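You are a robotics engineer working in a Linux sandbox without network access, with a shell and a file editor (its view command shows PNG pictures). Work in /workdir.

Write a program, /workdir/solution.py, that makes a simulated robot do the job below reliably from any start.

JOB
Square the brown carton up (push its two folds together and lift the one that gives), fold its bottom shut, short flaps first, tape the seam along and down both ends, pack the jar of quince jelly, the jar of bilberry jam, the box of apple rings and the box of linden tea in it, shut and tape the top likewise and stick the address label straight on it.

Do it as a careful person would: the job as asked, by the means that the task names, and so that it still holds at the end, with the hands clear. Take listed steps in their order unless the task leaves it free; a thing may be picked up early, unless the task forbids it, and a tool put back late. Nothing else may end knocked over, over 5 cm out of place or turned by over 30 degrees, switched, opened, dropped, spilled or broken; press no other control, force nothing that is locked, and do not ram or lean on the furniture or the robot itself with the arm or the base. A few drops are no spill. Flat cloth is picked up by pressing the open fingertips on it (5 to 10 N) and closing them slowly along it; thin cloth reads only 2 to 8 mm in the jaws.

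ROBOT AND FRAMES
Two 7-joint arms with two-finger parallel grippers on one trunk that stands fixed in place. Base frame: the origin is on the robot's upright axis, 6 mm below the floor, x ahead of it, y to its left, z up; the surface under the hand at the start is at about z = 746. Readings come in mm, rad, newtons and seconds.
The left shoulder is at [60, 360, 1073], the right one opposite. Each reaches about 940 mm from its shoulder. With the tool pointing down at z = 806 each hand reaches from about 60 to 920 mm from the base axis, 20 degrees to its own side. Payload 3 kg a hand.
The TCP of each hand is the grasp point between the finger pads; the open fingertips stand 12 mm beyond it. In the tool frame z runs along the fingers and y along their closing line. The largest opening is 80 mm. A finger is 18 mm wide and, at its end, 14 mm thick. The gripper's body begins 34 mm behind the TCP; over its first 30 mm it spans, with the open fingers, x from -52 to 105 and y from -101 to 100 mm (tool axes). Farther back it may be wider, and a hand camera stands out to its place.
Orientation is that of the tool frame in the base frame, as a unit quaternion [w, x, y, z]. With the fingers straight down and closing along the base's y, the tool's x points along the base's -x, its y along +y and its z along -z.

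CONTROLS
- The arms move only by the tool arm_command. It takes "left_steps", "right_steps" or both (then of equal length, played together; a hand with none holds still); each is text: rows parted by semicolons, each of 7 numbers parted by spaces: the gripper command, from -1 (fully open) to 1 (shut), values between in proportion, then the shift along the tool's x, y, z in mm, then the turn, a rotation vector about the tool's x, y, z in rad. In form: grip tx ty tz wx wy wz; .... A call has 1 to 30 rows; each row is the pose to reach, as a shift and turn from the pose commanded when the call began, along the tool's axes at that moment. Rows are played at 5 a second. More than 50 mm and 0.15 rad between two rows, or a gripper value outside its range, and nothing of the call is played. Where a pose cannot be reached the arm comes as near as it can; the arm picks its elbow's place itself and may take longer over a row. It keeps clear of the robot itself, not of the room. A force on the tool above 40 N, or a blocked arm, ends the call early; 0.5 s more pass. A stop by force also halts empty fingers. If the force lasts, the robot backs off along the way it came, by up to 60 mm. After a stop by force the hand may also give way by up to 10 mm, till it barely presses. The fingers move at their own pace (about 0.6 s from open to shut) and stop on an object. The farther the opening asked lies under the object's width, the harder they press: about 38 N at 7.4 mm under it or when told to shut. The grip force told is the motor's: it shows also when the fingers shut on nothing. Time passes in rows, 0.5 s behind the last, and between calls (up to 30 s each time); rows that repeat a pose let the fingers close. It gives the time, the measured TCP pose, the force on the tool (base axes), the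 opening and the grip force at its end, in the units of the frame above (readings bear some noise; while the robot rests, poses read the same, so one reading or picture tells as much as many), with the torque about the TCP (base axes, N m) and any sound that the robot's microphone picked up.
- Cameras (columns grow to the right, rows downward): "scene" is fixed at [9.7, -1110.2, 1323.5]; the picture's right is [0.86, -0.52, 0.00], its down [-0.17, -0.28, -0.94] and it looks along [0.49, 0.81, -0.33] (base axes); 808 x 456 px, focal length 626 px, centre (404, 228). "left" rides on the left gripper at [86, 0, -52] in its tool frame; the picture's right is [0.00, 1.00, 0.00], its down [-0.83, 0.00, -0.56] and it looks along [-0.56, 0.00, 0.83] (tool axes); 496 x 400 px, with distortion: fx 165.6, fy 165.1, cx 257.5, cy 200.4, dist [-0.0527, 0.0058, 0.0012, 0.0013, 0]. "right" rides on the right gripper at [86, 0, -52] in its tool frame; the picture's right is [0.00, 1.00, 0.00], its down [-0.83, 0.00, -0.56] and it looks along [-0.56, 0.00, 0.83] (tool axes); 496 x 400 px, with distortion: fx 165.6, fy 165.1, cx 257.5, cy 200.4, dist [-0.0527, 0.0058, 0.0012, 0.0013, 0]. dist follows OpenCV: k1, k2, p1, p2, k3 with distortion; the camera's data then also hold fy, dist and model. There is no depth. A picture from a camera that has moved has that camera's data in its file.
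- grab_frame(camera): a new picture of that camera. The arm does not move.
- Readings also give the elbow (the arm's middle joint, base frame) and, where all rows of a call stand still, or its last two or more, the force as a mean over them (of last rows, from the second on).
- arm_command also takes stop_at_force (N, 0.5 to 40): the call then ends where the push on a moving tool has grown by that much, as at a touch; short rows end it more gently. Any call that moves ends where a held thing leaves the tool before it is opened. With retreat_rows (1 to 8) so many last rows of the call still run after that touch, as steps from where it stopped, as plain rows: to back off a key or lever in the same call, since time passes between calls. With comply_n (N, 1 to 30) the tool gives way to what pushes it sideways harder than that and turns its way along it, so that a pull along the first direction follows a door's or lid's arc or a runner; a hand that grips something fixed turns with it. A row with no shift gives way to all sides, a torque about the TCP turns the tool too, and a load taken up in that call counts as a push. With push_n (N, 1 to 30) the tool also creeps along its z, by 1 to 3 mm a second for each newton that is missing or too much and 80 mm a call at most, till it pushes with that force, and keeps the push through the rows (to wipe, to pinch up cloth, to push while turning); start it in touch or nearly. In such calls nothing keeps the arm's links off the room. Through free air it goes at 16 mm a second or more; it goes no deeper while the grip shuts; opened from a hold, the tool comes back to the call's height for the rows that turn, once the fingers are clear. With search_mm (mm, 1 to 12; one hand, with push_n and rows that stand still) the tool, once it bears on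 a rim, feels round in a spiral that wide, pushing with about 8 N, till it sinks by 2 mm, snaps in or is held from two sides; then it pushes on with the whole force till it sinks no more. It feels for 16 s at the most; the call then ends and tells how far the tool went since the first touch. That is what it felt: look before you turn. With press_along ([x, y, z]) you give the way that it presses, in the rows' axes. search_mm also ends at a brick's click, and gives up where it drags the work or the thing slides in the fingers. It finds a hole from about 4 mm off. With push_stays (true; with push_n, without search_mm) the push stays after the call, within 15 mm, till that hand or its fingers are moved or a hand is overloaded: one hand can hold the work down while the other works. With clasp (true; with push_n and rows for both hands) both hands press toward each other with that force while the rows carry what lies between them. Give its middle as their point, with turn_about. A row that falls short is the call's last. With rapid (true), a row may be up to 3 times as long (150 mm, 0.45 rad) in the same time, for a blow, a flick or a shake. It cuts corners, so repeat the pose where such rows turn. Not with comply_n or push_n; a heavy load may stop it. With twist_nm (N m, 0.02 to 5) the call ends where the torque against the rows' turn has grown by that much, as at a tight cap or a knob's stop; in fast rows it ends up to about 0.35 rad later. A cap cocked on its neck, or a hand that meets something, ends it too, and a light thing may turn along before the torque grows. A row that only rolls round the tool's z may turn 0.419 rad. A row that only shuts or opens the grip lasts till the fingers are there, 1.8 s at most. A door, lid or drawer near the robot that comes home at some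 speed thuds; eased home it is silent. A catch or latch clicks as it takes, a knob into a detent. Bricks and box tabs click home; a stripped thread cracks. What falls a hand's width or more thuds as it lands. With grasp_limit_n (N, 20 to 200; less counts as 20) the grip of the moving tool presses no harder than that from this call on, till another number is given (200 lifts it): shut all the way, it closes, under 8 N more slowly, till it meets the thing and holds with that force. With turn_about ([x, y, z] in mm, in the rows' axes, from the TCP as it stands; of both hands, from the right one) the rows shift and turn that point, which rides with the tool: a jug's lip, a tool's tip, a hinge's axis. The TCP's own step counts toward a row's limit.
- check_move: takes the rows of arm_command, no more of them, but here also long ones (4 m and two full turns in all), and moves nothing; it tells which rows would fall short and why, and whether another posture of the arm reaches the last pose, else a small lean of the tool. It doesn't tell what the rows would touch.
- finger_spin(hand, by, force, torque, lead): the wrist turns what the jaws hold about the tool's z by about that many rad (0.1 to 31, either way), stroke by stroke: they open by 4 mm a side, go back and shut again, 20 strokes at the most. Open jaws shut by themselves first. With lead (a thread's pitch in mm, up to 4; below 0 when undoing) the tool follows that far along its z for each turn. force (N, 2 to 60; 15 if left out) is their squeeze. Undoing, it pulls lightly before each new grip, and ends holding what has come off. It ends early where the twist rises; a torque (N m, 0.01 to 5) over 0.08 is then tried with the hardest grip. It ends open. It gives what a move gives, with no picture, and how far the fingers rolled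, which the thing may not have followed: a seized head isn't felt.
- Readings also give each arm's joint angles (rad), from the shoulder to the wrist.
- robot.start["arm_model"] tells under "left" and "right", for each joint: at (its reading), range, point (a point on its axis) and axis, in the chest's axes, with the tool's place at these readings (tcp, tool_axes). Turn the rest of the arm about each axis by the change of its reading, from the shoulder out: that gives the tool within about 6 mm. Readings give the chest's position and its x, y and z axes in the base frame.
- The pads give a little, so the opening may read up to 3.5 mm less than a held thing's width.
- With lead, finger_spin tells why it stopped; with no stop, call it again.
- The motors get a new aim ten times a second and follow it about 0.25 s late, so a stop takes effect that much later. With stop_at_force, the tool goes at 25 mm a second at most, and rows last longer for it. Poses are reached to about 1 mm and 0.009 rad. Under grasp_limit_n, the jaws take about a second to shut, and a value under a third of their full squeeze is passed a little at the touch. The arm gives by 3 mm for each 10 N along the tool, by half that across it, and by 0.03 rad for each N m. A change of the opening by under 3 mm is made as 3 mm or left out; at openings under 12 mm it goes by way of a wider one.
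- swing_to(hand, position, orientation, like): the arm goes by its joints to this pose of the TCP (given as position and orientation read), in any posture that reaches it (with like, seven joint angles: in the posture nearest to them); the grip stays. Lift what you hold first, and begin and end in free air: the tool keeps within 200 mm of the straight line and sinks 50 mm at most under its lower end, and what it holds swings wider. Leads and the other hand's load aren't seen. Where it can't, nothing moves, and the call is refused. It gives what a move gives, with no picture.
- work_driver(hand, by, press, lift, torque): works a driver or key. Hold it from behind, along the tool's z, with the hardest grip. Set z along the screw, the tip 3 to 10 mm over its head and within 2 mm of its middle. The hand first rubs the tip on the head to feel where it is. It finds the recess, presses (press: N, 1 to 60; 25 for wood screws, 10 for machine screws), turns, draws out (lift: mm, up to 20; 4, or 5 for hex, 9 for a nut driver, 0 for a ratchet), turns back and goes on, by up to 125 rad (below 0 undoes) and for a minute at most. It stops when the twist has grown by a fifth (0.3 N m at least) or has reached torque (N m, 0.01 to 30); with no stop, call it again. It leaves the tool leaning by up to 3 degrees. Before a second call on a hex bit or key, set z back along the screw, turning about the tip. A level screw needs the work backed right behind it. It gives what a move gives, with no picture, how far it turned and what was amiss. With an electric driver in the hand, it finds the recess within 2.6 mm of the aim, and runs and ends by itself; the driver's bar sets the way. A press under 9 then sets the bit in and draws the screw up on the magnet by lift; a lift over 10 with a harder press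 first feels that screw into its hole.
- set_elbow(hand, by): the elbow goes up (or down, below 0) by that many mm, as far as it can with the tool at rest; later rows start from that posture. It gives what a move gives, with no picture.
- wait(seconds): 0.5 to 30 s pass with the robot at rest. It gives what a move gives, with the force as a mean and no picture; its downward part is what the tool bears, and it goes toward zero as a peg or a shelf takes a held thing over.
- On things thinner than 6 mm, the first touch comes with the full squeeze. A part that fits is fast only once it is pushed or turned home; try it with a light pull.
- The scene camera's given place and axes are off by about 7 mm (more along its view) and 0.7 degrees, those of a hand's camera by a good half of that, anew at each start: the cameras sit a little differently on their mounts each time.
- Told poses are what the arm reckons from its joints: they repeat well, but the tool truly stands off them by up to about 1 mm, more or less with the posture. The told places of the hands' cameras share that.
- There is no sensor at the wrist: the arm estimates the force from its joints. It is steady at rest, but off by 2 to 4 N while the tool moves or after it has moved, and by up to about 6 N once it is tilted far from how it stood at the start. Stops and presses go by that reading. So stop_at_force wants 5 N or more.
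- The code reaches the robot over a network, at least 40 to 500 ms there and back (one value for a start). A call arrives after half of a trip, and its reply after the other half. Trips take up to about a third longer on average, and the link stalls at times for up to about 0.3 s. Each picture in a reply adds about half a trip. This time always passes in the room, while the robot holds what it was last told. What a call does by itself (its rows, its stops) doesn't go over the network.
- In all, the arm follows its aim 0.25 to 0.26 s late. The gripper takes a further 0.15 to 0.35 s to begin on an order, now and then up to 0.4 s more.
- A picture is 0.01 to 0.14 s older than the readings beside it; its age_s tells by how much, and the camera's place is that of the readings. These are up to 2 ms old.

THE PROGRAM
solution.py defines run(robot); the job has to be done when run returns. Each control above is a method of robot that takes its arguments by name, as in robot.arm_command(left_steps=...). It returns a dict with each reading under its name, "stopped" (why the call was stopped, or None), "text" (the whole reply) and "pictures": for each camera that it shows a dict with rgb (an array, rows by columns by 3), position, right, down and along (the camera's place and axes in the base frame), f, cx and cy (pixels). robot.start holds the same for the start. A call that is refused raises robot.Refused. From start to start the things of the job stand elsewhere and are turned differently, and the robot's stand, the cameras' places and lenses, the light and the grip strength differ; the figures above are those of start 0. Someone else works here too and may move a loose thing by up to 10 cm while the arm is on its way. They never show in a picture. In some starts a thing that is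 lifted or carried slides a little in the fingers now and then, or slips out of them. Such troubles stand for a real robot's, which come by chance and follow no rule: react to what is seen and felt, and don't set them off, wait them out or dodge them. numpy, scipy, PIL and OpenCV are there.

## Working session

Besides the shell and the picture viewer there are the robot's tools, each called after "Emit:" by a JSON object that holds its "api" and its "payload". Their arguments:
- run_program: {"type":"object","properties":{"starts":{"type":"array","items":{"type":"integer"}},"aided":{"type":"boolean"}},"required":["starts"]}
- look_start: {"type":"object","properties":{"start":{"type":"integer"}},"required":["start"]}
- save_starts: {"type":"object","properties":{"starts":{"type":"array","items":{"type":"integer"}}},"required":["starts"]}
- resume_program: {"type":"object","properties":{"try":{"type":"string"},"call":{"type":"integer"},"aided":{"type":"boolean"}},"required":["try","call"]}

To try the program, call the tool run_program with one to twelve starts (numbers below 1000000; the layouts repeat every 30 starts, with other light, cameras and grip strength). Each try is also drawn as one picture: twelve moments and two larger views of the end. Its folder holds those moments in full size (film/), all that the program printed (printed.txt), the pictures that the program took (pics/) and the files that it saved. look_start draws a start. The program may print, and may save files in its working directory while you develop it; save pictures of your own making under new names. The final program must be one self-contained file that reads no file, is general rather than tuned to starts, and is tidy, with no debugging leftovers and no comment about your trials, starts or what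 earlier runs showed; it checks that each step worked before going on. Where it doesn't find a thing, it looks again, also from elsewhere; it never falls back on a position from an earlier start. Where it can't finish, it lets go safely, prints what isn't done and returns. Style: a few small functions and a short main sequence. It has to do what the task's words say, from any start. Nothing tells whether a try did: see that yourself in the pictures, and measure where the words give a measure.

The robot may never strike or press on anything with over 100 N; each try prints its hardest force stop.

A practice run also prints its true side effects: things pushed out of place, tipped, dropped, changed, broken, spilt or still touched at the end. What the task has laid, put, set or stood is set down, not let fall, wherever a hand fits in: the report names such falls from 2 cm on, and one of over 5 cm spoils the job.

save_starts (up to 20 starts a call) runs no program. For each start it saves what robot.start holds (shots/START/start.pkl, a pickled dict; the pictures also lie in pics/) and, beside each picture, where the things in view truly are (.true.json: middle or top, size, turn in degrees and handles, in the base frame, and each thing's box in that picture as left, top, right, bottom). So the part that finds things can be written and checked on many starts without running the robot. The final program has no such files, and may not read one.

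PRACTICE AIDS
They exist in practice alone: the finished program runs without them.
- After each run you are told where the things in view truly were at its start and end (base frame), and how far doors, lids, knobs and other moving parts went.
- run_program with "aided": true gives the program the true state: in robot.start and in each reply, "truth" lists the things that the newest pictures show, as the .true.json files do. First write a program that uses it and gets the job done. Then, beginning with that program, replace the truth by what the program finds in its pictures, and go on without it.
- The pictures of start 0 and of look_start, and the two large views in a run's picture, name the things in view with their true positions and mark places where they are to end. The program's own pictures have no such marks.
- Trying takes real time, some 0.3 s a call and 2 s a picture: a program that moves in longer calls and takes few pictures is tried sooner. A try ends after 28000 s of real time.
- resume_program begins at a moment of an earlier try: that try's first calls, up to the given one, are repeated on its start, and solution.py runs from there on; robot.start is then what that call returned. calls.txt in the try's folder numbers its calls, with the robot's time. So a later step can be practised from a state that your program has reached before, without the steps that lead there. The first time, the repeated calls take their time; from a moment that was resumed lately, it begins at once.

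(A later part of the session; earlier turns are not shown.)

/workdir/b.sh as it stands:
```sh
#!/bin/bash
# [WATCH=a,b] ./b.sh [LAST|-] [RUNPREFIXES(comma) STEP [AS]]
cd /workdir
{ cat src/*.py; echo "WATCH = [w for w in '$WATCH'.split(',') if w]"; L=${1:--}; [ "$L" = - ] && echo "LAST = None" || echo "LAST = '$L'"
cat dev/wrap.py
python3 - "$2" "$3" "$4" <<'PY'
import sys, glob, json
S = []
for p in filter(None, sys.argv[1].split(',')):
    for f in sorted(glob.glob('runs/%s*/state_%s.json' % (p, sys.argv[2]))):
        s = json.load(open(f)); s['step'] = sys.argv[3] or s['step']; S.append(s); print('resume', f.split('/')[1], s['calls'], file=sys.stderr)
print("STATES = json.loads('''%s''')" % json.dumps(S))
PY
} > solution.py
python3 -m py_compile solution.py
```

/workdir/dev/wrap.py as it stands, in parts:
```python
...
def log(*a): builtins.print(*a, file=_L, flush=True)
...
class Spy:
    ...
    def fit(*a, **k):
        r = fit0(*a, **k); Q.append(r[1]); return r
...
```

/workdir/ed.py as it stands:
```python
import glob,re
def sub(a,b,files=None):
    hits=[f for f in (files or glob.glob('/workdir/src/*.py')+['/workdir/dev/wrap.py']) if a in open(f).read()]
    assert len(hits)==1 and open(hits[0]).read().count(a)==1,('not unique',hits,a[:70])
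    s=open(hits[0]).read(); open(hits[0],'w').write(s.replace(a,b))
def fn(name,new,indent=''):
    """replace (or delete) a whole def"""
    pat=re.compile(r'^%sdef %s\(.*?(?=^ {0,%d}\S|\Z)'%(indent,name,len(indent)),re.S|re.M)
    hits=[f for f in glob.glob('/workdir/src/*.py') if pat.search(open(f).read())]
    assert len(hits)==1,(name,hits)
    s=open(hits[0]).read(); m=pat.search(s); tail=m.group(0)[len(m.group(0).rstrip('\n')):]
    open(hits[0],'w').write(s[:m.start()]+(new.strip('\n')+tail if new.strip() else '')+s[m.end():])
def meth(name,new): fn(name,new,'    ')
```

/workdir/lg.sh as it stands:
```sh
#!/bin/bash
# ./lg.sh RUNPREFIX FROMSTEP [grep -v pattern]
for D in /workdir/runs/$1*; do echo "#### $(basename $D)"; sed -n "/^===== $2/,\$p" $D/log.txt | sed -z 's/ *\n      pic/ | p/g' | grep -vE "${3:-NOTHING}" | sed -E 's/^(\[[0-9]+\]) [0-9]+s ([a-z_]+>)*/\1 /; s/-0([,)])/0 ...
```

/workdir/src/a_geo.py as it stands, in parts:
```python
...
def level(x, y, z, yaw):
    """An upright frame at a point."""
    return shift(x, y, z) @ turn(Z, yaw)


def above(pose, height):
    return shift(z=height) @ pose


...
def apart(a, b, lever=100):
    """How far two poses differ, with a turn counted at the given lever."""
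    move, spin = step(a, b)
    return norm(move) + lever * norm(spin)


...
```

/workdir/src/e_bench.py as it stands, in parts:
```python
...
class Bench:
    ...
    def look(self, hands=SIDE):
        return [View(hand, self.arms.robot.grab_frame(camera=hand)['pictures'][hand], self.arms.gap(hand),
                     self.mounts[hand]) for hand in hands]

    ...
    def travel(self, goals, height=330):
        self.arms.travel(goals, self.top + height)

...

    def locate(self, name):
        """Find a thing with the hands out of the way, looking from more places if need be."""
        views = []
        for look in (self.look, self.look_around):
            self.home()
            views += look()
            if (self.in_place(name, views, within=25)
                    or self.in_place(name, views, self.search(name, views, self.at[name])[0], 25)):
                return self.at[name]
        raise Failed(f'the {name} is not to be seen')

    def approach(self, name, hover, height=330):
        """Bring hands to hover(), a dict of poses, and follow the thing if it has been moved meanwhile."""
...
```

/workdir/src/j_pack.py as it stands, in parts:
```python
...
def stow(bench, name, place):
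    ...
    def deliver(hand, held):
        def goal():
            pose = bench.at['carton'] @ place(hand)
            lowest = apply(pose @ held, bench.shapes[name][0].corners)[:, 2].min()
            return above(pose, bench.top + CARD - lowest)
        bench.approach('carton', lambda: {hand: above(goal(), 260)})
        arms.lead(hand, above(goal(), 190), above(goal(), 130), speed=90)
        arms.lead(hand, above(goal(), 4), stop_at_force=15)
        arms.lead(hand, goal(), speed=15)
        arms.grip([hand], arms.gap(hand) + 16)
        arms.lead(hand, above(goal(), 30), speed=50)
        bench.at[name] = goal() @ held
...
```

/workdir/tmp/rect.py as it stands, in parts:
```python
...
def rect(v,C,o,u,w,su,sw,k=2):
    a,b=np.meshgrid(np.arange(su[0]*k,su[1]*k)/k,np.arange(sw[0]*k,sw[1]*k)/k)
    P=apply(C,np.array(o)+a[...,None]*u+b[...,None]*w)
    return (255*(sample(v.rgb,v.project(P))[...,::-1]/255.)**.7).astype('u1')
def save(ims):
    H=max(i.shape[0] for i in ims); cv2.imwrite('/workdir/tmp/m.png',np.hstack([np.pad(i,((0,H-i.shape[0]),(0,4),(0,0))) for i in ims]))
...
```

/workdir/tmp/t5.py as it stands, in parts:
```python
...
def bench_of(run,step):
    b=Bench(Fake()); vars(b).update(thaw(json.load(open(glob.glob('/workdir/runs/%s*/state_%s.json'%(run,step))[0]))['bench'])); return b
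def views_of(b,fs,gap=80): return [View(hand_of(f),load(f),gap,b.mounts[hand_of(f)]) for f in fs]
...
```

```bash
cd /workdir && ls runs | tail -5; ./lg.sh 050 pack 'bear|travel[^#]*$|grip:[^#]*$|take:' | tail -60; cat tmp/rect.py tmp/t5.py tmp/env.py | head -90
```

```text
046_start1
047_start1
048_start1
049_start1
050_start1
#### 050_start1
===== pack call 270 t 588.5
 [275] see carton True (.65) (471.0,-30.3,-0.6) true rb=90 w=88 c(471.0,-30.0,793.0) yaw-1
 [278] see linden tea True (.76) (759.3,160.1,6.8) true (758,160,758,7,0)
 [283] see carton True (.51) (470.5,-25.8,0.6) true rb=90 fb=90 w=88 c(471.0,-30.0,793.0) yaw-1
[284] deliver:1116 L(497,-50,910) g47 | p 285 rb=90 B w=88 c(471.0,-30.0,793.0) yaw-1 lin(495,-52,898,-90,13)
[286] deliver:1117 L(497,-50,784) g47 | p 287 B w=88 c(471.0,-30.0,793.0) yaw-1 lin(495,-52,771,-90,13)
[288] deliver:1118 L(497,-50,780) g47 | p 289 B w=88 c(471.0,-30.0,793.0) yaw-1 lin(495,-53,768,-90,13)
[292] deliver:1120 L(497,-50,810) g63 | p 293 B w=88 c(471.0,-30.0,793.0) yaw-1 lin(495,-54,764,-90,6)
[294] pack_box:1134 L(496,-9,809) g63 | p 295 B w=88 c(471.0,-30.0,793.0) yaw-1 lin(495,-54,764,-90,6)
[298] pack_box:1136 L(496,-38,784) g0 | p 299 B w=88 c(471.0,-30.0,793.0) yaw-1 lin(496,-76,766,-90,0)
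[306] pack_box:1139 L(497,-25,960) g45 | p 307 lb=90 fb=90 w=88 c(471.0,-30.0,793.0) yaw-1 lin(496,-100,766,-90,0)
 [312] see carton True (.55) (469.7,-29.3,0.5) true rb=90 w=88 c(471.0,-30.0,793.0) yaw-1
 [315] see apple rings True (.87) (343.9,-640.2,-15.5) true (343,-641,760,-15,0)
 [320] see carton True (.51) (471.6,-33.8,-0.5) true B w=88 c(471.0,-30.0,793.0) yaw-1
[321] deliver:1116 R(498,-10,914) g51 | p 322 lb=90 B w=88 c(471.0,-30.0,793.0) yaw-1 app(497,-7,900,-91,13) lin(496,-100,766,-90,0)
[323] deliver:1117 R(498,-10,788) g51 | p 324 B w=88 c(471.0,-30.0,793.0) yaw-1 app(497,-7,774,-91,13) lin(496,-100,766,-90,0)
[325] deliver:1118 R(498,-10,785) g51 | p 326 B w=88 c(471.0,-30.0,793.0) yaw-1 app(497,-7,770,-91,13) lin(496,-100,766,-90,0)
[329] deliver:1120 R(498,-10,815) g67 | p 330 B w=88 c(471.0,-30.0,793.0) yaw-1 app(497,-5,767,-91,5) lin(496,-100,766,-90,0)
[331] pack_box:1134 R(498,-51,812) g67 | p 332 B w=88 c(471.0,-30.0,793.0) yaw-1 app(497,-5,767,-91,5) lin(496,-100,766,-90,0)
[335] pack_box:1136 R(498,-21,784) g0 | p 336 B w=88 c(471.0,-30.0,793.0) yaw-1 app(495,19,768,-90,0) lin(496,-100,766,-90,0)
[343] pack_box:1139 R(497,-34,961) g45 | p 344 rb=90 fb=90 w=88 c(471.0,-30.0,793.0) yaw-1 app(496,42,768,-91,0) lin(496,-100,766,-90,0)
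 [349] see carton True (.54) (469.5,-29.0,0.3) true rb=90 w=88 c(471.0,-30.0,793.0) yaw-1
 [352] see quince jelly True (.72) (499.3,460.2,13.9) true (498,460,772,8,0)
 [357] see carton True (.50) (470.3,-26.0,0.8) true lb=90 fb=90 w=88 c(471.0,-30.0,793.0) yaw-1
[358] deliver:1116 L(502,-26,934) g43 | p 359 lb=90 fb=90 w=88 c(471.0,-30.0,793.0) yaw-1 app(496,42,768,-91,0) lin(496,-100,766,-90,0) qui(503,-25,907,25,4)
[360] deliver:1117 L(501,-25,808) g43 | p 361 B w=88 c(471.0,-30.0,793.0) yaw-1 app(496,42,768,-91,0) lin(496,-100,766,-90,0) qui(502,-25,782,25,4)
[362] deliver:1118 L(501,-26,803) g43 | p 363 B w=88 c(471.0,-30.0,793.0) yaw-1 app(496,42,768,-91,0) lin(496,-100,766,-90,0) qui(502,-25,777,25,4)
[366] deliver:1120 L(501,-25,833) g59 | p 367 B w=88 c(471.0,-30.0,793.0) yaw-1 app(496,42,768,-91,0) lin(496,-100,766,-90,0) qui(505,-25,775,25,0)
[368] pack_jar:1146 L(501,-25,974) g59 | p 369 lb=90 fb=90 w=88 c(471.0,-30.0,793.0) yaw-1 app(496,42,768,-91,0) lin(496,-100,766,-90,0) qui(505,-25,775,25,0)
 [374] see carton True (.59) (469.5,-28.3,0.9) true rb=90 w=88 c(471.0,-30.0,793.0) yaw-1
 [377] see bilberry jam True (.84) (719.2,-620.4,-9.4) true (720,-621,772,-35,0)
 [383] see carton False (.35) (469.5,-28.3,0.9) true B w=88 c(471.0,-30.0,793.0) yaw-1
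 [388] see carton True (.59) (469.5,-29.3,0.4) true rb=90 w=88 c(471.0,-30.0,793.0) yaw-1
 [391] see carton False (.36) (469.5,-29.3,0.4) true rb=90 bb=90 w=88 c(471.0,-30.0,793.0) yaw-1
 [396] see carton True (.53) (469.0,-29.2,0.3) true rb=90 w=88 c(471.0,-30.0,793.0) yaw-1
 [399] see carton False (.34) (469.0,-29.2,0.3) true rb=90 bb=90 w=88 c(471.0,-30.0,793.0) yaw-1
 [404] see carton True (.57) (469.3,-29.8,0.2) true rb=90 w=88 c(471.0,-30.0,793.0) yaw-1
FAILED pack the carton is not where it seems to be
END rb=90 w=88 c(471.0,-30.0,793.0) yaw-1
from t5 import *
def rect(v,C,o,u,w,su,sw,k=2):
    a,b=np.meshgrid(np.arange(su[0]*k,su[1]*k)/k,np.arange(sw[0]*k,sw[1]*k)/k)
    P=apply(C,np.array(o)+a[...,None]*u+b[...,None]*w)
    return (255*(sample(v.rgb,v.project(P))[...,::-1]/255.)**.7).astype('u1')
def save(ims):
    H=max(i.shape[0] for i in ims); cv2.imwrite('/workdir/tmp/m.png',np.hstack([np.pad(i,((0,H-i.shape[0]),(0,4),(0,0))) for i in ims]))
if __name__=='__main__':
    b=bench_of('048','turn_over'); fs=handpics('/workdir/runs/048_start1'); vs=views_of(b,fs[-6:-4]); C=level(471.5,-31.5,740+191.5,1)
    save([rect(vs[0],C,(0,124,0),X,-Z,(-100,100),(-20,110)),rect(vs[1],C,(0,-124,0),X,-Z,(-100,100),(-20,110)),rect(vs[0],C,(0,0,0),Y,X,(-135,135),(-65,65))])
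from env import *
import json,re
class Fake:
    start={h+k:v for h in SIDE for k,v in(('_position',[0,0,0]),('_orientation',[1,0,0,0]))}
exec(re.search(r'def thaw.*?(?=^def run)',open('/workdir/dev/wrap.py').read(),re.S|re.M).group(0))
def bench_of(run,step):
    b=Bench(Fake()); vars(b).update(thaw(json.load(open(glob.glob('/workdir/runs/%s*/state_%s.json'%(run,step))[0]))['bench'])); return b
def views_of(b,fs,gap=80): return [View(hand_of(f),load(f),gap,b.mounts[hand_of(f)]) for f in fs]
def S(P,q): return '%s %.1f q%.2f |'%(P[:2,3],yaw_of(P),q)
if __name__=='__main__':
  b=bench_of('047','tape_bottom')
  fs=handpics('/workdir/runs/047_start1'); print([f.split('/')[-1] for f in fs[-22:]][:8])
  b.shapes['carton']=BOTTOM_UP[0]; vs=views_of(b,fs[-18:-16]); print(S(*b.search('carton',vs,level(510,70,740,92))))
  fs=handpics('/workdir/runs/046_start1'); print([f.split('/')[-1] for f in fs[-12:]])
  for pair in (fs[-10:-8],fs[-8:-6],fs[-10:-6],fs[-3:-2]):
    vs=views_of(b,pair); print(*[S(*fit(f,vs,level(510,70,b.top,92))) for f in BOTTOM_UP])
import glob,json,time,sys
exec(''.join(open(f).read() for f in sorted(glob.glob('/workdir/src/*.py'))))
np.set_printoptions(precision=1,suppress=True,linewidth=200)
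def load(f):
    p=json.load(open(f[:-4]+'.json')); p['rgb']=cv2.imread(f)[...,::-1].copy(); return p
def handpics(D): return sorted([f for f in glob.glob(D+'/pics/*.png') if 'scene' not in f],key=lambda f:int(f.split('/')[-1].split('_')[0]))
def hand_of(f): return 'left' if 'left' in f else 'right'
def true_poses(T):
    zt=min(t['foot_top_z'][0] for t in T.values() if 'foot_top_z' in t); P={}
    for n,m,dy,dx in(('apple rings','box of apple rings',90,0),('linden tea','box of linden tea',90,0),('quince jelly','jar of quince jelly',0,0),('bilberry jam','jar of bilberry jam',0,0),('feeder','address label',90,0),('tape gun','blue tape gun',0,0),('leaflet','leaflet',90,-96)):
        if m in T: P[n]=level(*T[m]['centre'][:2],zt,T[m]['yaw']+dy)@shift(dx)
    ci=T['brown carton inside']; P['flat carton']=level(*ci['top'][:2],zt,ci['yaw']+90)@shift(44.5,-85)
    return zt,P
```

```bash
cd /workdir && ./lg.sh 050 tape_bottom 'bear|slide_shut:[0-9]+ [^#]*$|travel[^#]*$|grip:[^#]*$|^gun|take:' | sed -n '1,/^===== pack/p' | cut -c1-200; ls runs/050_start1 runs/050_start1/pics | grep -v json | tr '\n' ' '
```

```text
#### 050_start1
===== tape_bottom call 166 t 351.9
 [171] see carton True (.53) (470.9,-29.7,-2.4) true fb=35 bb=33 w=88 c(470.0,-30.5,877.0) yaw-2
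 [175] see carton True (.44) (469.8,-29.4,-2.3) true fb=35 bb=33 w=88 c(470.0,-30.5,877.0) yaw-2
 [188] see carton True (.65) (510.9,67.2,91.8) true fb=52 bb=52 w=88 c(511.0,69.5,877.0) yaw-88
 [191] see carton True (.47) (512.7,68.7,91.5) true fb=52 bb=52 w=88 c(511.0,69.5,877.0) yaw-88
 [197] see tape gun True (.48) (486.7,-540.4,-3.6) true (487,-540,769,-4,0)
[201] take_gun:1041 R(439,-554,1091) g22 
 [204] see carton True (.61) (513.6,67.7,92.4) true fb=52 bb=52 w=88 c(511.0,69.5,877.0) yaw-88
[205] tape:1067 L(442,67,974) g80 
[206] tape:1068 L(444,66,944) e(1,-1,4) F(-1,-2,12) g80 
[207] tape:1069 R(664,-100,1222) g22 
[208] run_gun:1064 R(729,72,1062) g22 
[210] run_gun:1064 R(712,71,1061) e(0,-1,-1) F(6,2,-1) g22 
catch 132 [133. -0.6 -51. ] [-0.38, 0.12, 0.61] 41.6
[211] run_gun:1064 R(710,72,1062) e(1,0,1) F(8,2,-1) g22 
catch 130 [132.9 -1.3 -50.3] [-0.36, -0.4, 0.63] 41.8
[212] run_gun:1064 R(709,72,1062) e(1,0,1) F(10,2,-1) g22 ## heard: rip
catch 128 [132.9 -1.1 -50.8] [-0.36, -0.66, 0.71] 42.3
[214] run_gun:1064 R(617,70,1129) e(-1,1,4) F(4,-1,10) g22 ## heard: rip, rip
[215] tape:1081 L(511,132,968) g80 
[216] tape:1082 L(510,131,945) e(-1,0,7) F(-9,-2,20) g80 
[218] run_gun:1064 R(294,60,1096) g22 ## heard: rip, rip, rip, rip, rip
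[221] run_gun:1064 R(203,58,950) e(-2,0,0) F(-3,1,0) g22 ## heard: rip
[223] run_gun:1064 R(322,62,1064) e(-2,0,2) F(-5,-1,5) g22 
[224] run_gun:1064 R(304,61,1062) g22 
heard heard: ripheard: rip, rip, ripheard: rip, ripheard: rip, rip, ripheard: rip, rip, rip, rip, ripheard: ripheard: ripheard: snap
[225] tape:1089 L(511,332,1058) g80 
[226] run_gun:1064 R(515,67,1197) g22 
[227] put_gun_back:1046 R(439,-554,811) g22 
[229] put_gun_back:1047 R(440,-554,772) g22 
[231] put_gun_back:1050 R(440,-554,892) g50 
 [236] see carton True (.63) (511.7,73.9,92.3) true B bt=2 w=88 c(512.5,74.0,877.0) yaw-88
===== turn_over call 236 t 518.1
 [241] see carton True (.59) (511.9,73.4,92.1) true B bt=2 w=88 c(512.5,74.0,877.0) yaw-88
 [245] see carton True (.72) (513.0,73.1,93.6) true B bt=2 w=88 c(512.5,74.0,877.0) yaw-88
 [256] see carton True (.69) (471.3,-29.5,0.7) true B w=88 c(473.0,-30.5,877.0) yaw2
 [261] see carton True (.70) (471.1,-29.6,0.7) true B w=88 c(473.0,-30.5,877.0) yaw2
 [264] see carton True (.60) (473.8,-31.3,1.5) true B w=88 c(473.0,-30.5,877.0) yaw2
[266] roll_over:914 L(469,106,848) e(-1,4,0) F(-7,9,5) g80 R(480,-169,849) e(2,-5,0) F(7,-9,3) g80 
[268] roll_over:915 L(472,108,840) e(2,5,0) F(-2,8,2) g80 R(468,-167,840) e(-1,-4,0) F(0,-9,3) g80 
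[269] roll_over:917 L(470,129,829) g80 R(470,-188,828) g80 
[270] roll_over:918 L(470,183,1074) g80 R(470,-244,1073) g80 
===== pack call 270 t 588.5
runs/050_start1: calls.txt film film.png log.txt pics printed.txt solution.py  runs/050_start1/pics: 209_left.png 210_right.png 213_left.png 214_right.png 228_left.png 229_right.png 231_left.png 232_right.png 237_left.png 238_right.png 242_right.png 244_right.png 246_left.png 251_right.png 263_right.png 273_right.png 281_left.png 282_right.png 286_left.png 287_right.png 290_left.png 291_right.png 302_left.png 303_right.png 307_left.png 308_right.png 310_left.png 311_right.png 322_left.png 323_right.png 325_left.png 326_right.png 331_left.png 332_right.png 334_left.png 336_left.png 338_left.png 340_left.png 342_left.png 344_left.png 346_left.png 348_left.png 350_left.png 352_left.png 355_left.png 357_left.png 361_left.png 362_right.png 364_left.png 365_right.png 369_left.png 370_right.png 372_right.png 375_right.png 377_right.png 379_right.png 381_right.png 383_right.png 385_right.png 387_right.png 389_right.png 391_right.png 393_right.png 395_right.png 399_left.png 400_right.png 403_left.png 404_right.png 408_left.png 409_right.png 411_left.png 413_left.png 415_left.png 417_left.png 419_left.png 421_left.png 425_left.png 426_right.png 429_left.png 430_right.png 435_left.png 436_right.png 440_left.png 441_right.png 443_left.png 444_right.png 449_left.png 450_right.png 452_left.png 453_right.png 457_left.png 458_right.png 459_scene.png 460_left.png 461_right.png 
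```

```bash
cd /workdir/tmp && cat > r2.py <<'E'
from rect import *
b=bench_of('050','turn_over'); D='/workdir/runs/050_start1/pics/'
vs=views_of(b,[D+'307_left.png',D+'308_right.png']); C=level(472.5,-30.5,740+191.5,1.5)
save([rect(vs[0],C,(0,124,0),X,-Z,(-100,100),(-20,110)),rect(vs[1],C,(0,-124,0),X,-Z,(-100,100),(-20,110)),rect(vs[0],C,(0,0,0),Y,X,(-135,135),(-65,65))])
E
rm -f m.png; python3 r2.py
```

```text
(no output)
```

View /workdir/tmp/m.png

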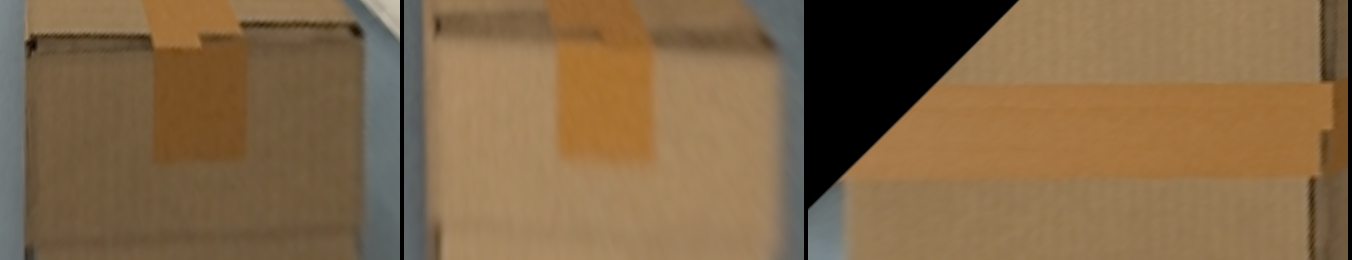

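```bash
cd /workdir && python3 - <<'E'
from ed import *
sub('''    def locate(self, name):''','''    def unmoved(self, name):
        """A quick check that tolerates a poor view and changes nothing."""
        pose, quality = fit(self.shapes[name], self.look(), self.at[name])
        return quality > .25 and apart(pose, self.at[name], 0) < 10

    def locate(self, name):''')
sub('''        bench.approach('carton', lambda: {hand: above(goal(), 260)})
''','''        bench.travel({hand: above(goal(), 260)})
        if not bench.unmoved('carton'):
            bench.locate('carton')
            bench.travel({hand: above(goal(), 260)})
''')
E
./b.sh
```

```text
(no output)
```

Emit:
{"api": "run_program", "payload": {"starts": [1,5,6,7,8,12], "aided": true}}

```text
start 1: the program ran to its end; ended at 1058 s after 468 calls; force stops 0; side effects: none; picture: runs/051_start1/film.png
truly, at the start (base frame, mm): jar of quince jelly middle [420.0, 257.0, 771.0], turned 8.0 degrees; brown carton inside top [475.0, -2.0, 829.0], turned -94.0 degrees; jar of bilberry jam middle [479.0, -364.0, 771.0], turned -35.0 degrees; box of apple rings middle [337.0, -310.0, 760.0], turned -105.0 degrees; box of linden tea middle [548.0, 176.0, 758.0], turned -24.0 degrees; address label middle [606.0, 296.0, 816.0], turned -85.0 degrees; brown carton right wall middle [504.0, -210.0, 745.0], turned to 2.0 degrees (shut 90.0, open 0.0); brown carton back wall middle [507.0, -175.0, 752.0], turned to 178.0 degrees (shut 90.0, open 0.0); brown carton right bottom flap middle [414.0, -204.0, 745.0], turned to -0.0 degrees (shut 90.0, open 0.0); brown carton back bottom flap middle [413.0, -168.0, 752.0], turned to 0.0 degrees (shut 90.0, open 0.0); brown carton right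 top flap middle [594.0, -217.0, 745.0], turned to -0.0 degrees (shut 90.0, open 0.0); brown carton back top flap middle [600.0, -182.0, 752.0], turned to 0.0 degrees (shut 90.0, open 0.0); label feeder middle [632.0, 298.0, 778.0], turned -85.0 degrees; brown carton front bottom flap middle [426.0, 1.0, 742.0], turned to 0.0 degrees (shut 90.0, open 0.0); leaflet middle [794.0, -281.0, 873.0], turned -99.0 degrees; brown carton left bottom flap middle [432.0, 36.0, 749.0], turned to 0.0 degrees (shut 90.0, open 0.0)
truly, at the end (base frame, mm): brown carton middle [507.0, 158.0, 793.0], turned 0.0 degrees; address label middle [606.0, 296.0, 816.0], turned -85.0 degrees; brown carton front top flap middle [507.0, 115.0, 844.0], turned to 89.6 degrees (shut 90.0, open 0.0); brown carton left top flap middle [432.0, 72.0, 840.0], turned to 89.7 degrees (shut 90.0, open 0.0); label feeder middle [632.0, 298.0, 778.0], turned -85.0 degrees; brown carton back top flap middle [514.0, 28.0, 844.0], turned to 89.4 degrees (shut 90.0, open 0.0); brown carton left wall middle [389.0, 70.0, 793.0], turned to 87.7 degrees (shut 90.0, open 0.0); brown carton right wall middle [632.0, 72.0, 793.0], turned to 87.7 degrees (shut 90.0, open 0.0); brown carton back wall middle [514.0, -15.0, 793.0], turned to 92.3 degrees (shut 90.0, open 0.0); blue tape gun middle [488.0, -541.0, 769.0], turned -4.0 degrees; leaflet middle [794.0, -281.0, 873.0], turned -99.0 degrees
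truly, parts that move: brown carton right wall turns from 90 (shut) to 0 (open) degrees: 2 at the start, 2 to 94.8 on the way, 87.7 at the end; brown carton back wall turns from 90 (shut) to 0 (open) degrees: 178 at the start, 85.2 to 178 on the way, 92.3 at the end; brown carton right bottom flap turns from 90 (shut) to 0 (open) degrees: -0 at the start, -0.1 to 91.7 on the way, 89.7 at the end; brown carton back bottom flap turns from 90 (shut) to 0 (open) degrees: 0 at the start, -1.5 to 90.3 on the way, 90 at the end; brown carton right top flap turns from 90 (shut) to 0 (open) degrees: -0 at the start, -0.1 to 93 on the way, 89.7 at the end; brown carton back top flap turns from 90 (shut) to 0 (open) degrees: 0 at the start, -0.7 to 90.3 on the way, 89.4 at the end; brown carton front bottom flap turns from 90 (shut) to 0 (open) degrees: 0 at the start, -2.2 to 90.3 on the way, 90 at the end; brown carton left bottom flap turns from 90 (shut) to 0 (open) degrees: 0 at the start, 0 to 90 on the way, 89.7 at the end

start 5: the program ran to its end; ended at 556 s after 247 calls; force stops 0; side effects: none; picture: runs/051_start5/film.png
truly, at the start (base frame, mm): jar of quince jelly middle [427.0, 408.0, 764.0], turned 179.0 degrees; brown carton inside top [511.0, 136.0, 822.0], turned -88.0 degrees; jar of bilberry jam middle [736.0, -221.0, 764.0], turned 68.0 degrees; box of apple rings middle [432.0, -239.0, 753.0], turned -98.0 degrees; box of linden tea middle [600.0, 367.0, 751.0], turned 173.0 degrees; address label middle [751.0, 377.0, 808.0], turned -59.0 degrees; brown carton back bottom flap middle [469.0, -35.0, 745.0], turned to 0.0 degrees (shut 90.0, open 0.0); brown carton right bottom flap middle [475.0, -70.0, 738.0], turned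 to -0.0 degrees (shut 90.0, open 0.0); brown carton back wall middle [563.0, -31.0, 745.0], turned to 178.0 degrees (shut 90.0, open 0.0); brown carton right wall middle [565.0, -67.0, 738.0], turned to 2.0 degrees (shut 90.0, open 0.0); brown carton left bottom flap middle [464.0, 170.0, 742.0], turned to 0.0 degrees (shut 90.0, open 0.0); brown carton left wall middle [554.0, 173.0, 742.0], turned to 2.0 degrees (shut 90.0, open 0.0); brown carton front bottom flap middle [462.0, 134.0, 735.0], turned to 0.0 degrees (shut 90.0, open 0.0); brown carton left top flap middle [644.0, 177.0, 742.0], turned to 0.0 degrees (shut 90.0, open 0.0); brown carton back top flap middle [657.0, -27.0, 745.0], turned to 0.0 degrees (shut 90.0, open 0.0); label feeder middle [773.0, 390.0, 771.0], turned -59.0 degrees
truly, at the end (base frame, mm): brown carton middle [609.0, 2.0, 786.0], turned -90.0 degrees; jar of quince jelly middle [427.0, 408.0, 764.0], turned 179.0 degrees; jar of bilberry jam middle [736.0, -221.0, 764.0], turned 68.0 degrees; box of apple rings middle [600.0, -500.0, 753.0], turned -98.0 degrees; box of linden tea middle [600.0, 367.0, 751.0], turned 173.0 degrees; address label middle [751.0, 377.0, 808.0], turned -59.0 degrees; brown carton right top flap middle [522.0, -122.0, 876.0], turned to -0.0 degrees (shut 90.0, open 0.0); brown carton left top flap middle [523.0, 122.0, 876.0], turned to 0.0 degrees (shut 90.0, open 0.0); brown carton right wall middle [521.0, -122.0, 786.0], turned to 87.8 degrees (shut 90.0, open 0.0); brown carton left wall middle [523.0, 122.0, 786.0], turned to 87.8 degrees (shut 90.0, open 0.0); brown carton back top flap middle [436.0, -3.0, 879.0], turned to 1.2 degrees (shut 90.0, open 0.0); brown carton front top flap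 middle [609.0, 2.0, 879.0], turned to 0.6 degrees (shut 90.0, open 0.0); blue tape gun middle [669.0, -371.0, 762.0], turned 12.0 degrees; brown carton right bottom flap middle [520.0, -79.0, 739.0], turned to 89.9 degrees (shut 90.0, open 0.0); brown carton left bottom flap middle [524.0, 79.0, 739.0], turned to 89.9 degrees (shut 90.0, open 0.0); brown carton back wall middle [435.0, -3.0, 786.0], turned to 92.2 degrees (shut 90.0, open 0.0)
truly, parts that move: brown carton back bottom flap turns from 90 (shut) to 0 (open) degrees: 0 at the start, -1.5 to 90.3 on the way, 90.2 at the end; brown carton right bottom flap turns from 90 (shut) to 0 (open) degrees: -0 at the start, -0.1 to 90.6 on the way, 89.9 at the end; brown carton back wall turns from 90 (shut) to 0 (open) degrees: 178 at the start, 85.2 to 178 on the way, 92.2 at the end; brown carton right wall turns from 90 (shut) to 0 (open) degrees: 2 at the start, 2 to 94.8 on the way, 87.8 at the end; brown carton left bottom flap turns from 90 (shut) to 0 (open) degrees: 0 at the start, 0 to 90 on the way, 89.9 at the end; brown carton left wall turns from 90 (shut) to 0 (open) degrees: 2 at the start, 2 to 94.8 on the way, 87.8 at the end; brown carton front bottom flap turns from 90 (shut) to 0 (open) degrees: 0 at the start, -2.4 to 90.3 on the way, 90.2 at the end; brown carton left top flap turns from 90 (shut) to 0 (open) degrees: 0 at the start, 0 to 0 on the way, 0 at the end
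FAILED pack

start 6: the program ran to its end; ended at 382 s after 212 calls; force stops 0; side effects: parcel back bottom is still touched; parcel front bottom is still touched; parcel gun is still touched; picture: runs/051_start6/film.png
truly, at the start (base frame, mm): brown carton middle [584.0, 77.0, 741.0], turned -120.0 degrees; jar of quince jelly middle [439.0, 267.0, 770.0], turned 25.0 degrees; brown carton inside top [545.0, 99.0, 828.0], turned -120.0 degrees; jar of bilberry jam middle [546.0, -266.0, 770.0], turned -114.0 degrees; box of apple rings middle [431.0, -262.0, 759.0], turned 78.0 degrees; box of linden tea middle [645.0, 291.0, 757.0], turned 177.0 degrees; address label middle [730.0, 309.0, 814.0], turned -85.0 degrees; label feeder middle [756.0, 311.0, 777.0], turned -85.0 degrees; brown carton back top flap middle [580.0, -117.0, 751.0], turned to 0.0 degrees (shut 90.0, open 0.0); brown carton left bottom flap middle [523.0, 152.0, 748.0], turned to 0.0 degrees (shut 90.0, open 0.0); brown carton back wall middle [499.0, -70.0, 751.0], turned to 178.0 degrees (shut 90.0, open 0.0); brown carton front bottom flap middle [502.0, 124.0, 741.0], turned to 0.0 degrees (shut 90.0, open 0.0); brown carton left wall middle [601.0, 107.0, 748.0], turned to 2.0 degrees (shut 90.0, open 0.0); blue tape gun middle [613.0, -446.0, 768.0], turned 16.0 degrees; leaflet middle [887.0, -16.0, 872.0], turned -95.0 degrees; brown carton front top flap middle [665.0, 30.0, 741.0], turned to 0.0 degrees (shut 90.0, open 0.0)
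truly, at the end (base frame, mm): brown carton middle [508.0, -17.0, 876.0], turned 1.0 degrees; jar of quince jelly middle [600.0, 460.0, 770.0], turned 25.0 degrees; brown carton inside top [506.0, 70.0, 920.0], turned 1.0 degrees; jar of bilberry jam middle [720.0, -299.0, 770.0], turned -114.0 degrees; box of apple rings middle [400.0, -419.0, 759.0], turned 78.0 degrees; box of linden tea middle [741.0, 460.0, 757.0], turned 177.0 degrees; address label middle [730.0, 309.0, 814.0], turned -85.0 degrees; brown carton left bottom flap middle [431.0, 67.0, 923.0], turned to 89.7 degrees (shut 90.0, open 0.0); blue tape gun middle [705.0, 91.0, 1014.0], turned 101.0 degrees; brown carton left wall middle [388.0, 67.0, 876.0], turned to 87.7 degrees (shut 90.0, open 0.0); brown carton front bottom flap middle [507.0, 27.0, 928.0], turned to 87.5 degrees (shut 90.0, open 0.0); brown carton back bottom flap middle [512.0, 114.0, 928.0], turned to 88.2 degrees (shut 90.0, open 0.0); brown carton back wall middle [510.0, 157.0, 876.0], turned to 92.3 degrees (shut 90.0, open 0.0); brown carton right bottom flap middle [588.0, 74.0, 923.0], turned to 89.7 degrees (shut 90.0, open 0.0); brown carton left top flap middle [388.0, 67.0, 786.0], turned to -0.0 degrees (shut 90.0, open 0.0); brown carton right wall middle [631.0, 73.0, 876.0], turned to 87.7 degrees (shut 90.0, open 0.0)
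truly, parts that move: brown carton back top flap turns from 90 (shut) to 0 (open) degrees: 0 at the start, -0.1 to 1.3 on the way, 0.3 at the end; brown carton left bottom flap turns from 90 (shut) to 0 (open) degrees: 0 at the start, 0 to 90 on the way, 89.7 at the end; brown carton back wall turns from 90 (shut) to 0 (open) degrees: 178 at the start, 85.1 to 178 on the way, 92.3 at the end; brown carton front bottom flap turns from 90 (shut) to 0 (open) degrees: 0 at the start, -2.5 to 90.3 on the way, 87.5 at the end; brown carton left wall turns from 90 (shut) to 0 (open) degrees: 2 at the start, 2 to 94.9 on the way, 87.7 at the end; brown carton front top flap turns from 90 (shut) to 0 (open) degrees: 0 at the start, 0 to 1.5 on the way, 0.9 at the end; brown carton left top flap turns from 90 (shut) to 0 (open) degrees: 0 at the start, 0 to 0 on the way, -0 at the end; brown carton right top flap turns from 90 (shut) to 0 (open) degrees: -0 at the start, -0 to -0 on the way, 0 at the end
FAILED tape_bottom

start 7: the program ran to its end; ended at 1143 s after 477 calls; force stops 0; side effects: none; picture: runs/051_start7/film.png
truly, at the start (base frame, mm): jar of quince jelly middle [555.0, 483.0, 771.0], turned -58.0 degrees; brown carton inside top [464.0, 176.0, 828.0], turned -113.0 degrees; jar of bilberry jam middle [623.0, -196.0, 771.0], turned 139.0 degrees; box of apple rings middle [490.0, -212.0, 760.0], turned -133.0 degrees; box of linden tea middle [508.0, 382.0, 758.0], turned -77.0 degrees; address label middle [686.0, 355.0, 815.0], turned -83.0 degrees; brown carton back top flap middle [524.0, -35.0, 751.0], turned to 0.0 degrees (shut 90.0, open 0.0); brown carton right top flap middle [507.0, -66.0, 745.0], turned to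 -0.0 degrees (shut 90.0, open 0.0); brown carton back wall middle [438.0, 2.0, 751.0], turned to 178.0 degrees (shut 90.0, open 0.0); brown carton front top flap middle [591.0, 121.0, 742.0], turned to 0.0 degrees (shut 90.0, open 0.0); leaflet middle [811.0, -47.0, 872.0], turned -84.0 degrees; brown carton right wall middle [424.0, -31.0, 745.0], turned to 2.0 degrees (shut 90.0, open 0.0); brown carton left top flap middle [601.0, 155.0, 748.0], turned to 0.0 degrees (shut 90.0, open 0.0); brown carton left wall middle [518.0, 190.0, 748.0], turned to 2.0 degrees (shut 90.0, open 0.0); brown carton back bottom flap middle [351.0, 39.0, 751.0], turned to 0.0 degrees (shut 90.0, open 0.0); brown carton right bottom flap middle [341.0, 5.0, 745.0], turned to -0.0 degrees (shut 90.0, open 0.0)
truly, at the end (base frame, mm): brown carton middle [463.0, 137.0, 792.0], turned -1.0 degrees; address label middle [686.0, 355.0, 815.0], turned -83.0 degrees; brown carton front top flap middle [462.0, 94.0, 843.0], turned to 90.2 degrees (shut 90.0, open 0.0); blue tape gun middle [563.0, -385.0, 769.0], turned -16.0 degrees; brown carton left top flap middle [386.0, 52.0, 839.0], turned to 89.9 degrees (shut 90.0, open 0.0); brown carton right top flap middle [543.0, 48.0, 839.0], turned to 89.9 degrees (shut 90.0, open 0.0); brown carton back top flap middle [467.0, 7.0, 843.0], turned to 90.2 degrees (shut 90.0, open 0.0); brown carton back wall middle [466.0, -36.0, 792.0], turned to 91.9 degrees (shut 90.0, open 0.0); brown carton right wall middle [586.0, 49.0, 792.0], turned to 88.1 degrees (shut 90.0, open 0.0); brown carton left wall middle [343.0, 52.0, 792.0], turned to 88.1 degrees (shut 90.0, open 0.0); label feeder middle [712.0, 359.0, 777.0], turned -83.0 degrees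; brown carton back bottom flap middle [467.0, 7.0, 742.0], turned to 90.0 degrees (shut 90.0, open 0.0)
truly, parts that move: brown carton back top flap turns from 90 (shut) to 0 (open) degrees: 0 at the start, -0.2 to 90.3 on the way, 90.2 at the end; brown carton right top flap turns from 90 (shut) to 0 (open) degrees: -0 at the start, -0 to 92.2 on the way, 89.9 at the end; brown carton back wall turns from 90 (shut) to 0 (open) degrees: 178 at the start, 84.8 to 178 on the way, 91.9 at the end; brown carton front top flap turns from 90 (shut) to 0 (open) degrees: 0 at the start, -0.1 to 90.3 on the way, 90.2 at the end; brown carton right wall turns from 90 (shut) to 0 (open) degrees: 2 at the start, 2 to 95.2 on the way, 88.1 at the end; brown carton left top flap turns from 90 (shut) to 0 (open) degrees: 0 at the start, 0 to 91.1 on the way, 89.9 at the end; brown carton left wall turns from 90 (shut) to 0 (open) degrees: 2 at the start, 2 to 95.2 on the way, 88.1 at the end; brown carton back bottom flap turns from 90 (shut) to 0 (open) degrees: 0 at the start, -1.5 to 90.3 on the way, 90 at the end

start 8: the program ran to its end; ended at 408 s after 205 calls; force stops 0; side effects: parcel back bottom is still touched; parcel front bottom is still touched; parcel gun is still touched; picture: runs/051_start8/film.png
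truly, at the start (base frame, mm): jar of quince jelly middle [574.0, 196.0, 778.0], turned 34.0 degrees; brown carton inside top [497.0, 32.0, 836.0], turned -109.0 degrees; jar of bilberry jam middle [449.0, -302.0, 778.0], turned -48.0 degrees; box of apple rings middle [363.0, -278.0, 767.0], turned -13.0 degrees; box of linden tea middle [517.0, 363.0, 765.0], turned -33.0 degrees; address label middle [703.0, 247.0, 823.0], turned -115.0 degrees; brown carton back top flap middle [573.0, -173.0, 759.0], turned to 0.0 degrees (shut 90.0, open 0.0); brown carton left bottom flap middle [466.0, 80.0, 756.0], turned to 0.0 degrees (shut 90.0, open 0.0); brown carton right top flap middle [558.0, -205.0, 752.0], turned to -0.0 degrees (shut 90.0, open 0.0); brown carton left wall middle [551.0, 51.0, 756.0], turned to 2.0 degrees (shut 90.0, open 0.0); brown carton front bottom flap middle [451.0, 48.0, 749.0], turned to 0.0 degrees (shut 90.0, open 0.0); brown carton back wall middle [484.0, -143.0, 759.0], turned to 178.0 degrees (shut 90.0, open 0.0); brown carton right wall middle [473.0, -176.0, 752.0], turned to 2.0 degrees (shut 90.0, open 0.0); label feeder middle [727.0, 236.0, 785.0], turned -115.0 degrees; brown carton left top flap middle [636.0, 22.0, 756.0], turned to 0.0 degrees (shut 90.0, open 0.0); leaflet middle [886.0, -115.0, 880.0], turned -92.0 degrees
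truly, at the end (base frame, mm): brown carton middle [510.0, -19.0, 884.0], turned 3.0 degrees; jar of quince jelly middle [680.0, 420.0, 778.0], turned 35.0 degrees; brown carton inside top [506.0, 68.0, 928.0], turned 3.0 degrees; jar of bilberry jam middle [640.0, -380.0, 778.0], turned -48.0 degrees; box of linden tea middle [560.0, 500.0, 765.0], turned -33.0 degrees; brown carton left bottom flap middle [431.0, 63.0, 931.0], turned to 89.7 degrees (shut 90.0, open 0.0); blue tape gun middle [706.0, 89.0, 1022.0], turned 104.0 degrees; brown carton left wall middle [388.0, 63.0, 884.0], turned to 87.7 degrees (shut 90.0, open 0.0); brown carton front bottom flap middle [508.0, 24.0, 935.0], turned to 89.7 degrees (shut 90.0, open 0.0); brown carton back bottom flap middle [511.0, 112.0, 935.0], turned to 89.8 degrees (shut 90.0, open 0.0); brown carton back wall middle [509.0, 155.0, 884.0], turned to 92.3 degrees (shut 90.0, open 0.0); brown carton right bottom flap middle [588.0, 73.0, 931.0], turned to 89.7 degrees (shut 90.0, open 0.0); brown carton left top flap middle [388.0, 63.0, 794.0], turned to -0.0 degrees (shut 90.0, open 0.0); brown carton front top flap middle [510.0, -18.0, 790.0], turned to 0.5 degrees (shut 90.0, open 0.0); brown carton right wall middle [631.0, 74.0, 884.0], turned to 87.7 degrees (shut 90.0, open 0.0); brown carton right top flap middle [631.0, 73.0, 794.0], turned to 0.0 degrees (shut 90.0, open 0.0)
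truly, parts that move: brown carton back top flap turns from 90 (shut) to 0 (open) degrees: 0 at the start, -0.1 to 1.5 on the way, 0.7 at the end; brown carton left bottom flap turns from 90 (shut) to 0 (open) degrees: 0 at the start, 0 to 90 on the way, 89.7 at the end; brown carton right top flap turns from 90 (shut) to 0 (open) degrees: -0 at the start, -0 to -0 on the way, 0 at the end; brown carton left wall turns from 90 (shut) to 0 (open) degrees: 2 at the start, 2 to 95 on the way, 87.7 at the end; brown carton front bottom flap turns from 90 (shut) to 0 (open) degrees: 0 at the start, -2.5 to 90.3 on the way, 89.7 at the end; brown carton back wall turns from 90 (shut) to 0 (open) degrees: 178 at the start, 85 to 178 on the way, 92.3 at the end; brown carton right wall turns from 90 (shut) to 0 (open) degrees: 2 at the start, 2 to 95 on the way, 87.7 at the end; brown carton left top flap turns from 90 (shut) to 0 (open) degrees: 0 at the start, 0 to 0 on the way, -0 at the end
FAILED tape_bottom

start 12: the program ran to its end; ended at 890 s after 462 calls; force stops 0; side effects: none; picture: runs/051_start12/film.png
truly, at the start (base frame, mm): brown carton middle [484.0, 17.0, 733.0], turned -80.0 degrees; jar of quince jelly middle [456.0, 239.0, 762.0], turned -153.0 degrees; brown carton inside top [440.0, 9.0, 820.0], turned -80.0 degrees; jar of bilberry jam middle [343.0, -158.0, 762.0], turned 171.0 degrees; box of apple rings middle [577.0, -316.0, 751.0], turned 58.0 degrees; box of linden tea middle [507.0, 331.0, 749.0], turned -79.0 degrees; address label middle [676.0, 232.0, 806.0], turned -80.0 degrees; brown carton back top flap middle [605.0, -135.0, 743.0], turned to 0.0 degrees (shut 90.0, open 0.0); leaflet middle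 [839.0, -259.0, 864.0], turned -81.0 degrees; brown carton back wall middle [513.0, -151.0, 743.0], turned to 178.0 degrees (shut 90.0, open 0.0); brown carton right wall middle [519.0, -186.0, 736.0], turned to 2.0 degrees (shut 90.0, open 0.0); brown carton right bottom flap middle [430.0, -201.0, 736.0], turned to -0.0 degrees (shut 90.0, open 0.0); brown carton back bottom flap middle [420.0, -167.0, 743.0], turned to 0.0 degrees (shut 90.0, open 0.0); brown carton front top flap middle [576.0, 33.0, 733.0], turned to 0.0 degrees (shut 90.0, open 0.0); label feeder middle [702.0, 237.0, 769.0], turned -80.0 degrees; brown carton left top flap middle [566.0, 67.0, 740.0], turned to 0.0 degrees (shut 90.0, open 0.0)
truly, at the end (base frame, mm): brown carton middle [497.0, 158.0, 784.0], turned 0.0 degrees; address label middle [676.0, 232.0, 806.0], turned -80.0 degrees; brown carton front top flap middle [497.0, 115.0, 835.0], turned to 88.7 degrees (shut 90.0, open 0.0); brown carton left top flap middle [422.0, 73.0, 831.0], turned to 89.7 degrees (shut 90.0, open 0.0); brown carton back top flap middle [504.0, 28.0, 835.0], turned to 88.8 degrees (shut 90.0, open 0.0); brown carton left wall middle [378.0, 72.0, 784.0], turned to 87.7 degrees (shut 90.0, open 0.0); blue tape gun middle [472.0, -519.0, 760.0], turned 5.0 degrees; label feeder middle [702.0, 237.0, 769.0], turned -80.0 degrees; brown carton right wall middle [622.0, 72.0, 784.0], turned to 87.7 degrees (shut 90.0, open 0.0); brown carton back wall middle [504.0, -15.0, 784.0], turned to 92.3 degrees (shut 90.0, open 0.0); brown carton back bottom flap middle [504.0, 28.0, 733.0], turned to 90.0 degrees (shut 90.0, open 0.0); leaflet middle [839.0, -259.0, 864.0], turned -81.0 degrees
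truly, parts that move: brown carton back top flap turns from 90 (shut) to 0 (open) degrees: 0 at the start, -0.5 to 90.3 on the way, 88.8 at the end; brown carton back wall turns from 90 (shut) to 0 (open) degrees: 178 at the start, 85.1 to 178 on the way, 92.3 at the end; brown carton right wall turns from 90 (shut) to 0 (open) degrees: 2 at the start, 2 to 94.9 on the way, 87.7 at the end; brown carton right bottom flap turns from 90 (shut) to 0 (open) degrees: -0 at the start, -0.2 to 93.6 on the way, 89.7 at the end; brown carton back bottom flap turns from 90 (shut) to 0 (open) degrees: 0 at the start, -1.5 to 90.3 on the way, 90 at the end; brown carton front top flap turns from 90 (shut) to 0 (open) degrees: 0 at the start, 0 to 90.3 on the way, 88.7 at the end; brown carton left top flap turns from 90 (shut) to 0 (open) degrees: 0 at the start, 0 to 91.7 on the way, 89.7 at the end; brown carton right top flap turns from 90 (shut) to 0 (open) degrees: -0 at the start, -0.1 to 92.6 on the way, 89.7 at the end
```

```bash
cd /workdir; cat > sm.sh <<'E'
#!/bin/bash
# ./sm.sh N : summary of the last N runs
for D in $(ls -d /workdir/runs/* | tail -$1); do echo "#### $(basename $D) $(grep '^=====' $D/log.txt | awk '{printf "%s@%s ", $2, $4}') t=$(grep '^=====' $D/log.txt | tail -1 | awk '{print $6}')"; grep -E '^(FAILED|CRASH|RETRY|CHECK)|False|## [^h]' $D/log.txt | sed -E 's/^(\[[0-9]+\]) [0-9]+s ([a-z_]+>)*/\1 /' | tr -s ' ' | cut -c1-${W:-230} | tail -${T:-6}; done
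E
chmod +x sm.sh; ./sm.sh 6
```

```text
#### 051_start1 survey@0 make_room@20 square_up@72 stand_up@106 fold_bottom@119 tape_bottom@152 turn_over@221 pack@255 fold_top@347 tape_top@394 end@465  t=1055.4
 [91] in_place carton False (.76) (512.0,-91.1,-4.2) true w=2 flat(474.5,-104.0,0.0)
[103] square_up:903 ## left hand out of reach, approached as far as the arm can: row 1
#### 051_start12 survey@0 make_room@20 square_up@73 stand_up@106 fold_bottom@119 tape_bottom@152 turn_over@219 pack@253 fold_top@344 tape_top@391 end@459  t=889.0
 [92] in_place carton False (.78) (498.6,-67.3,9.9) true w=2 flat(509.1,-32.9,6.0)
[103] square_up:903 ## left hand out of reach, approached as far as the arm can: row 1
#### 051_start5 survey@0 make_room@20 square_up@33 stand_up@67 fold_bottom@80 tape_bottom@113 turn_over@181 pack@215  t=499.6
[64] square_up:903 ## left hand out of reach, approached as far as the arm can: row 1
 [181] in_place carton False (.09) (521.5,69.0,92.3) true lb=90 rb=90 fb=90 bb=90 w=88 c(376.5,67.5,870.0) yaw-87
 [223] in_place linden tea False (.34) (600.9,367.0,83.2) true (600,367,751,263,0)
 [231] in_place linden tea False (.32) (601.4,366.4,83.0) true (600,367,751,263,0)
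 [239] in_place linden tea False (.34) (601.5,366.9,82.7) true (600,367,751,263,0)
FAILED pack the linden tea is not where it seems to be
#### 051_start6 survey@0 make_room@20 square_up@80 stand_up@113 fold_bottom@126 tape_bottom@159  t=303.9
 [65] in_place linden tea False (.16) (644.9,291.1,86.8) true (629,354,757,267,0)
 [70] in_place linden tea False (.08) (644.9,291.1,86.8) true (624,372,757,267,0)
 [99] in_place carton False (.09) (541.2,3.0,-29.9) true w=2 flat(529.0,-30.8,-1.0)
[110] square_up:903 ## left hand out of reach, approached as far as the arm can: row 1
FAILED tape_bottom the tape does not catch
#### 051_start7 survey@0 make_room@20 square_up@59 stand_up@93 fold_bottom@106 tape_bottom@139 turn_over@230 pack@265 fold_top@356 tape_top@403 end@474  t=1139.4
 [78] in_place carton False (.43) (471.0,79.4,-23.3) true w=2 flat(495.0,1.2,-1.0)
[90] square_up:903 ## left hand out of reach, approached as far as the arm can: row 1
 [209] in_place carton False (.14) (491.9,51.2,91.4) true lb=90 rb=90 fb=90 bb=90 w=88 c(366.0,45.0,876.0) yaw-87
 [209] in_place carton False (.71) (491.9,51.2,91.4) true lb=90 rb=90 fb=90 bb=90 w=88 c(366.0,45.0,876.0) yaw-87
 [230] in_place carton False (.17) (491.9,51.2,91.4) true lb=90 rb=90 fb=90 bb=90 w=88 c(366.0,45.0,876.0) yaw-87
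 [474] in_place carton False (.50) (492.5,52.0,92.5) true lt=90 rt=90 ft=90 bt=90 w=88 c(464.5,50.5,792.0) yaw89
#### 051_start8 survey@0 make_room@20 square_up@72 stand_up@106 fold_bottom@119 tape_bottom@152  t=321.5
 [90] in_place carton False (.80) (510.8,-62.4,-18.8) true w=2 flat(501.5,-32.0,0.0)
[103] square_up:903 ## left hand out of reach, approached as far as the arm can: row 1
FAILED tape_bottom the tape does not catch
```

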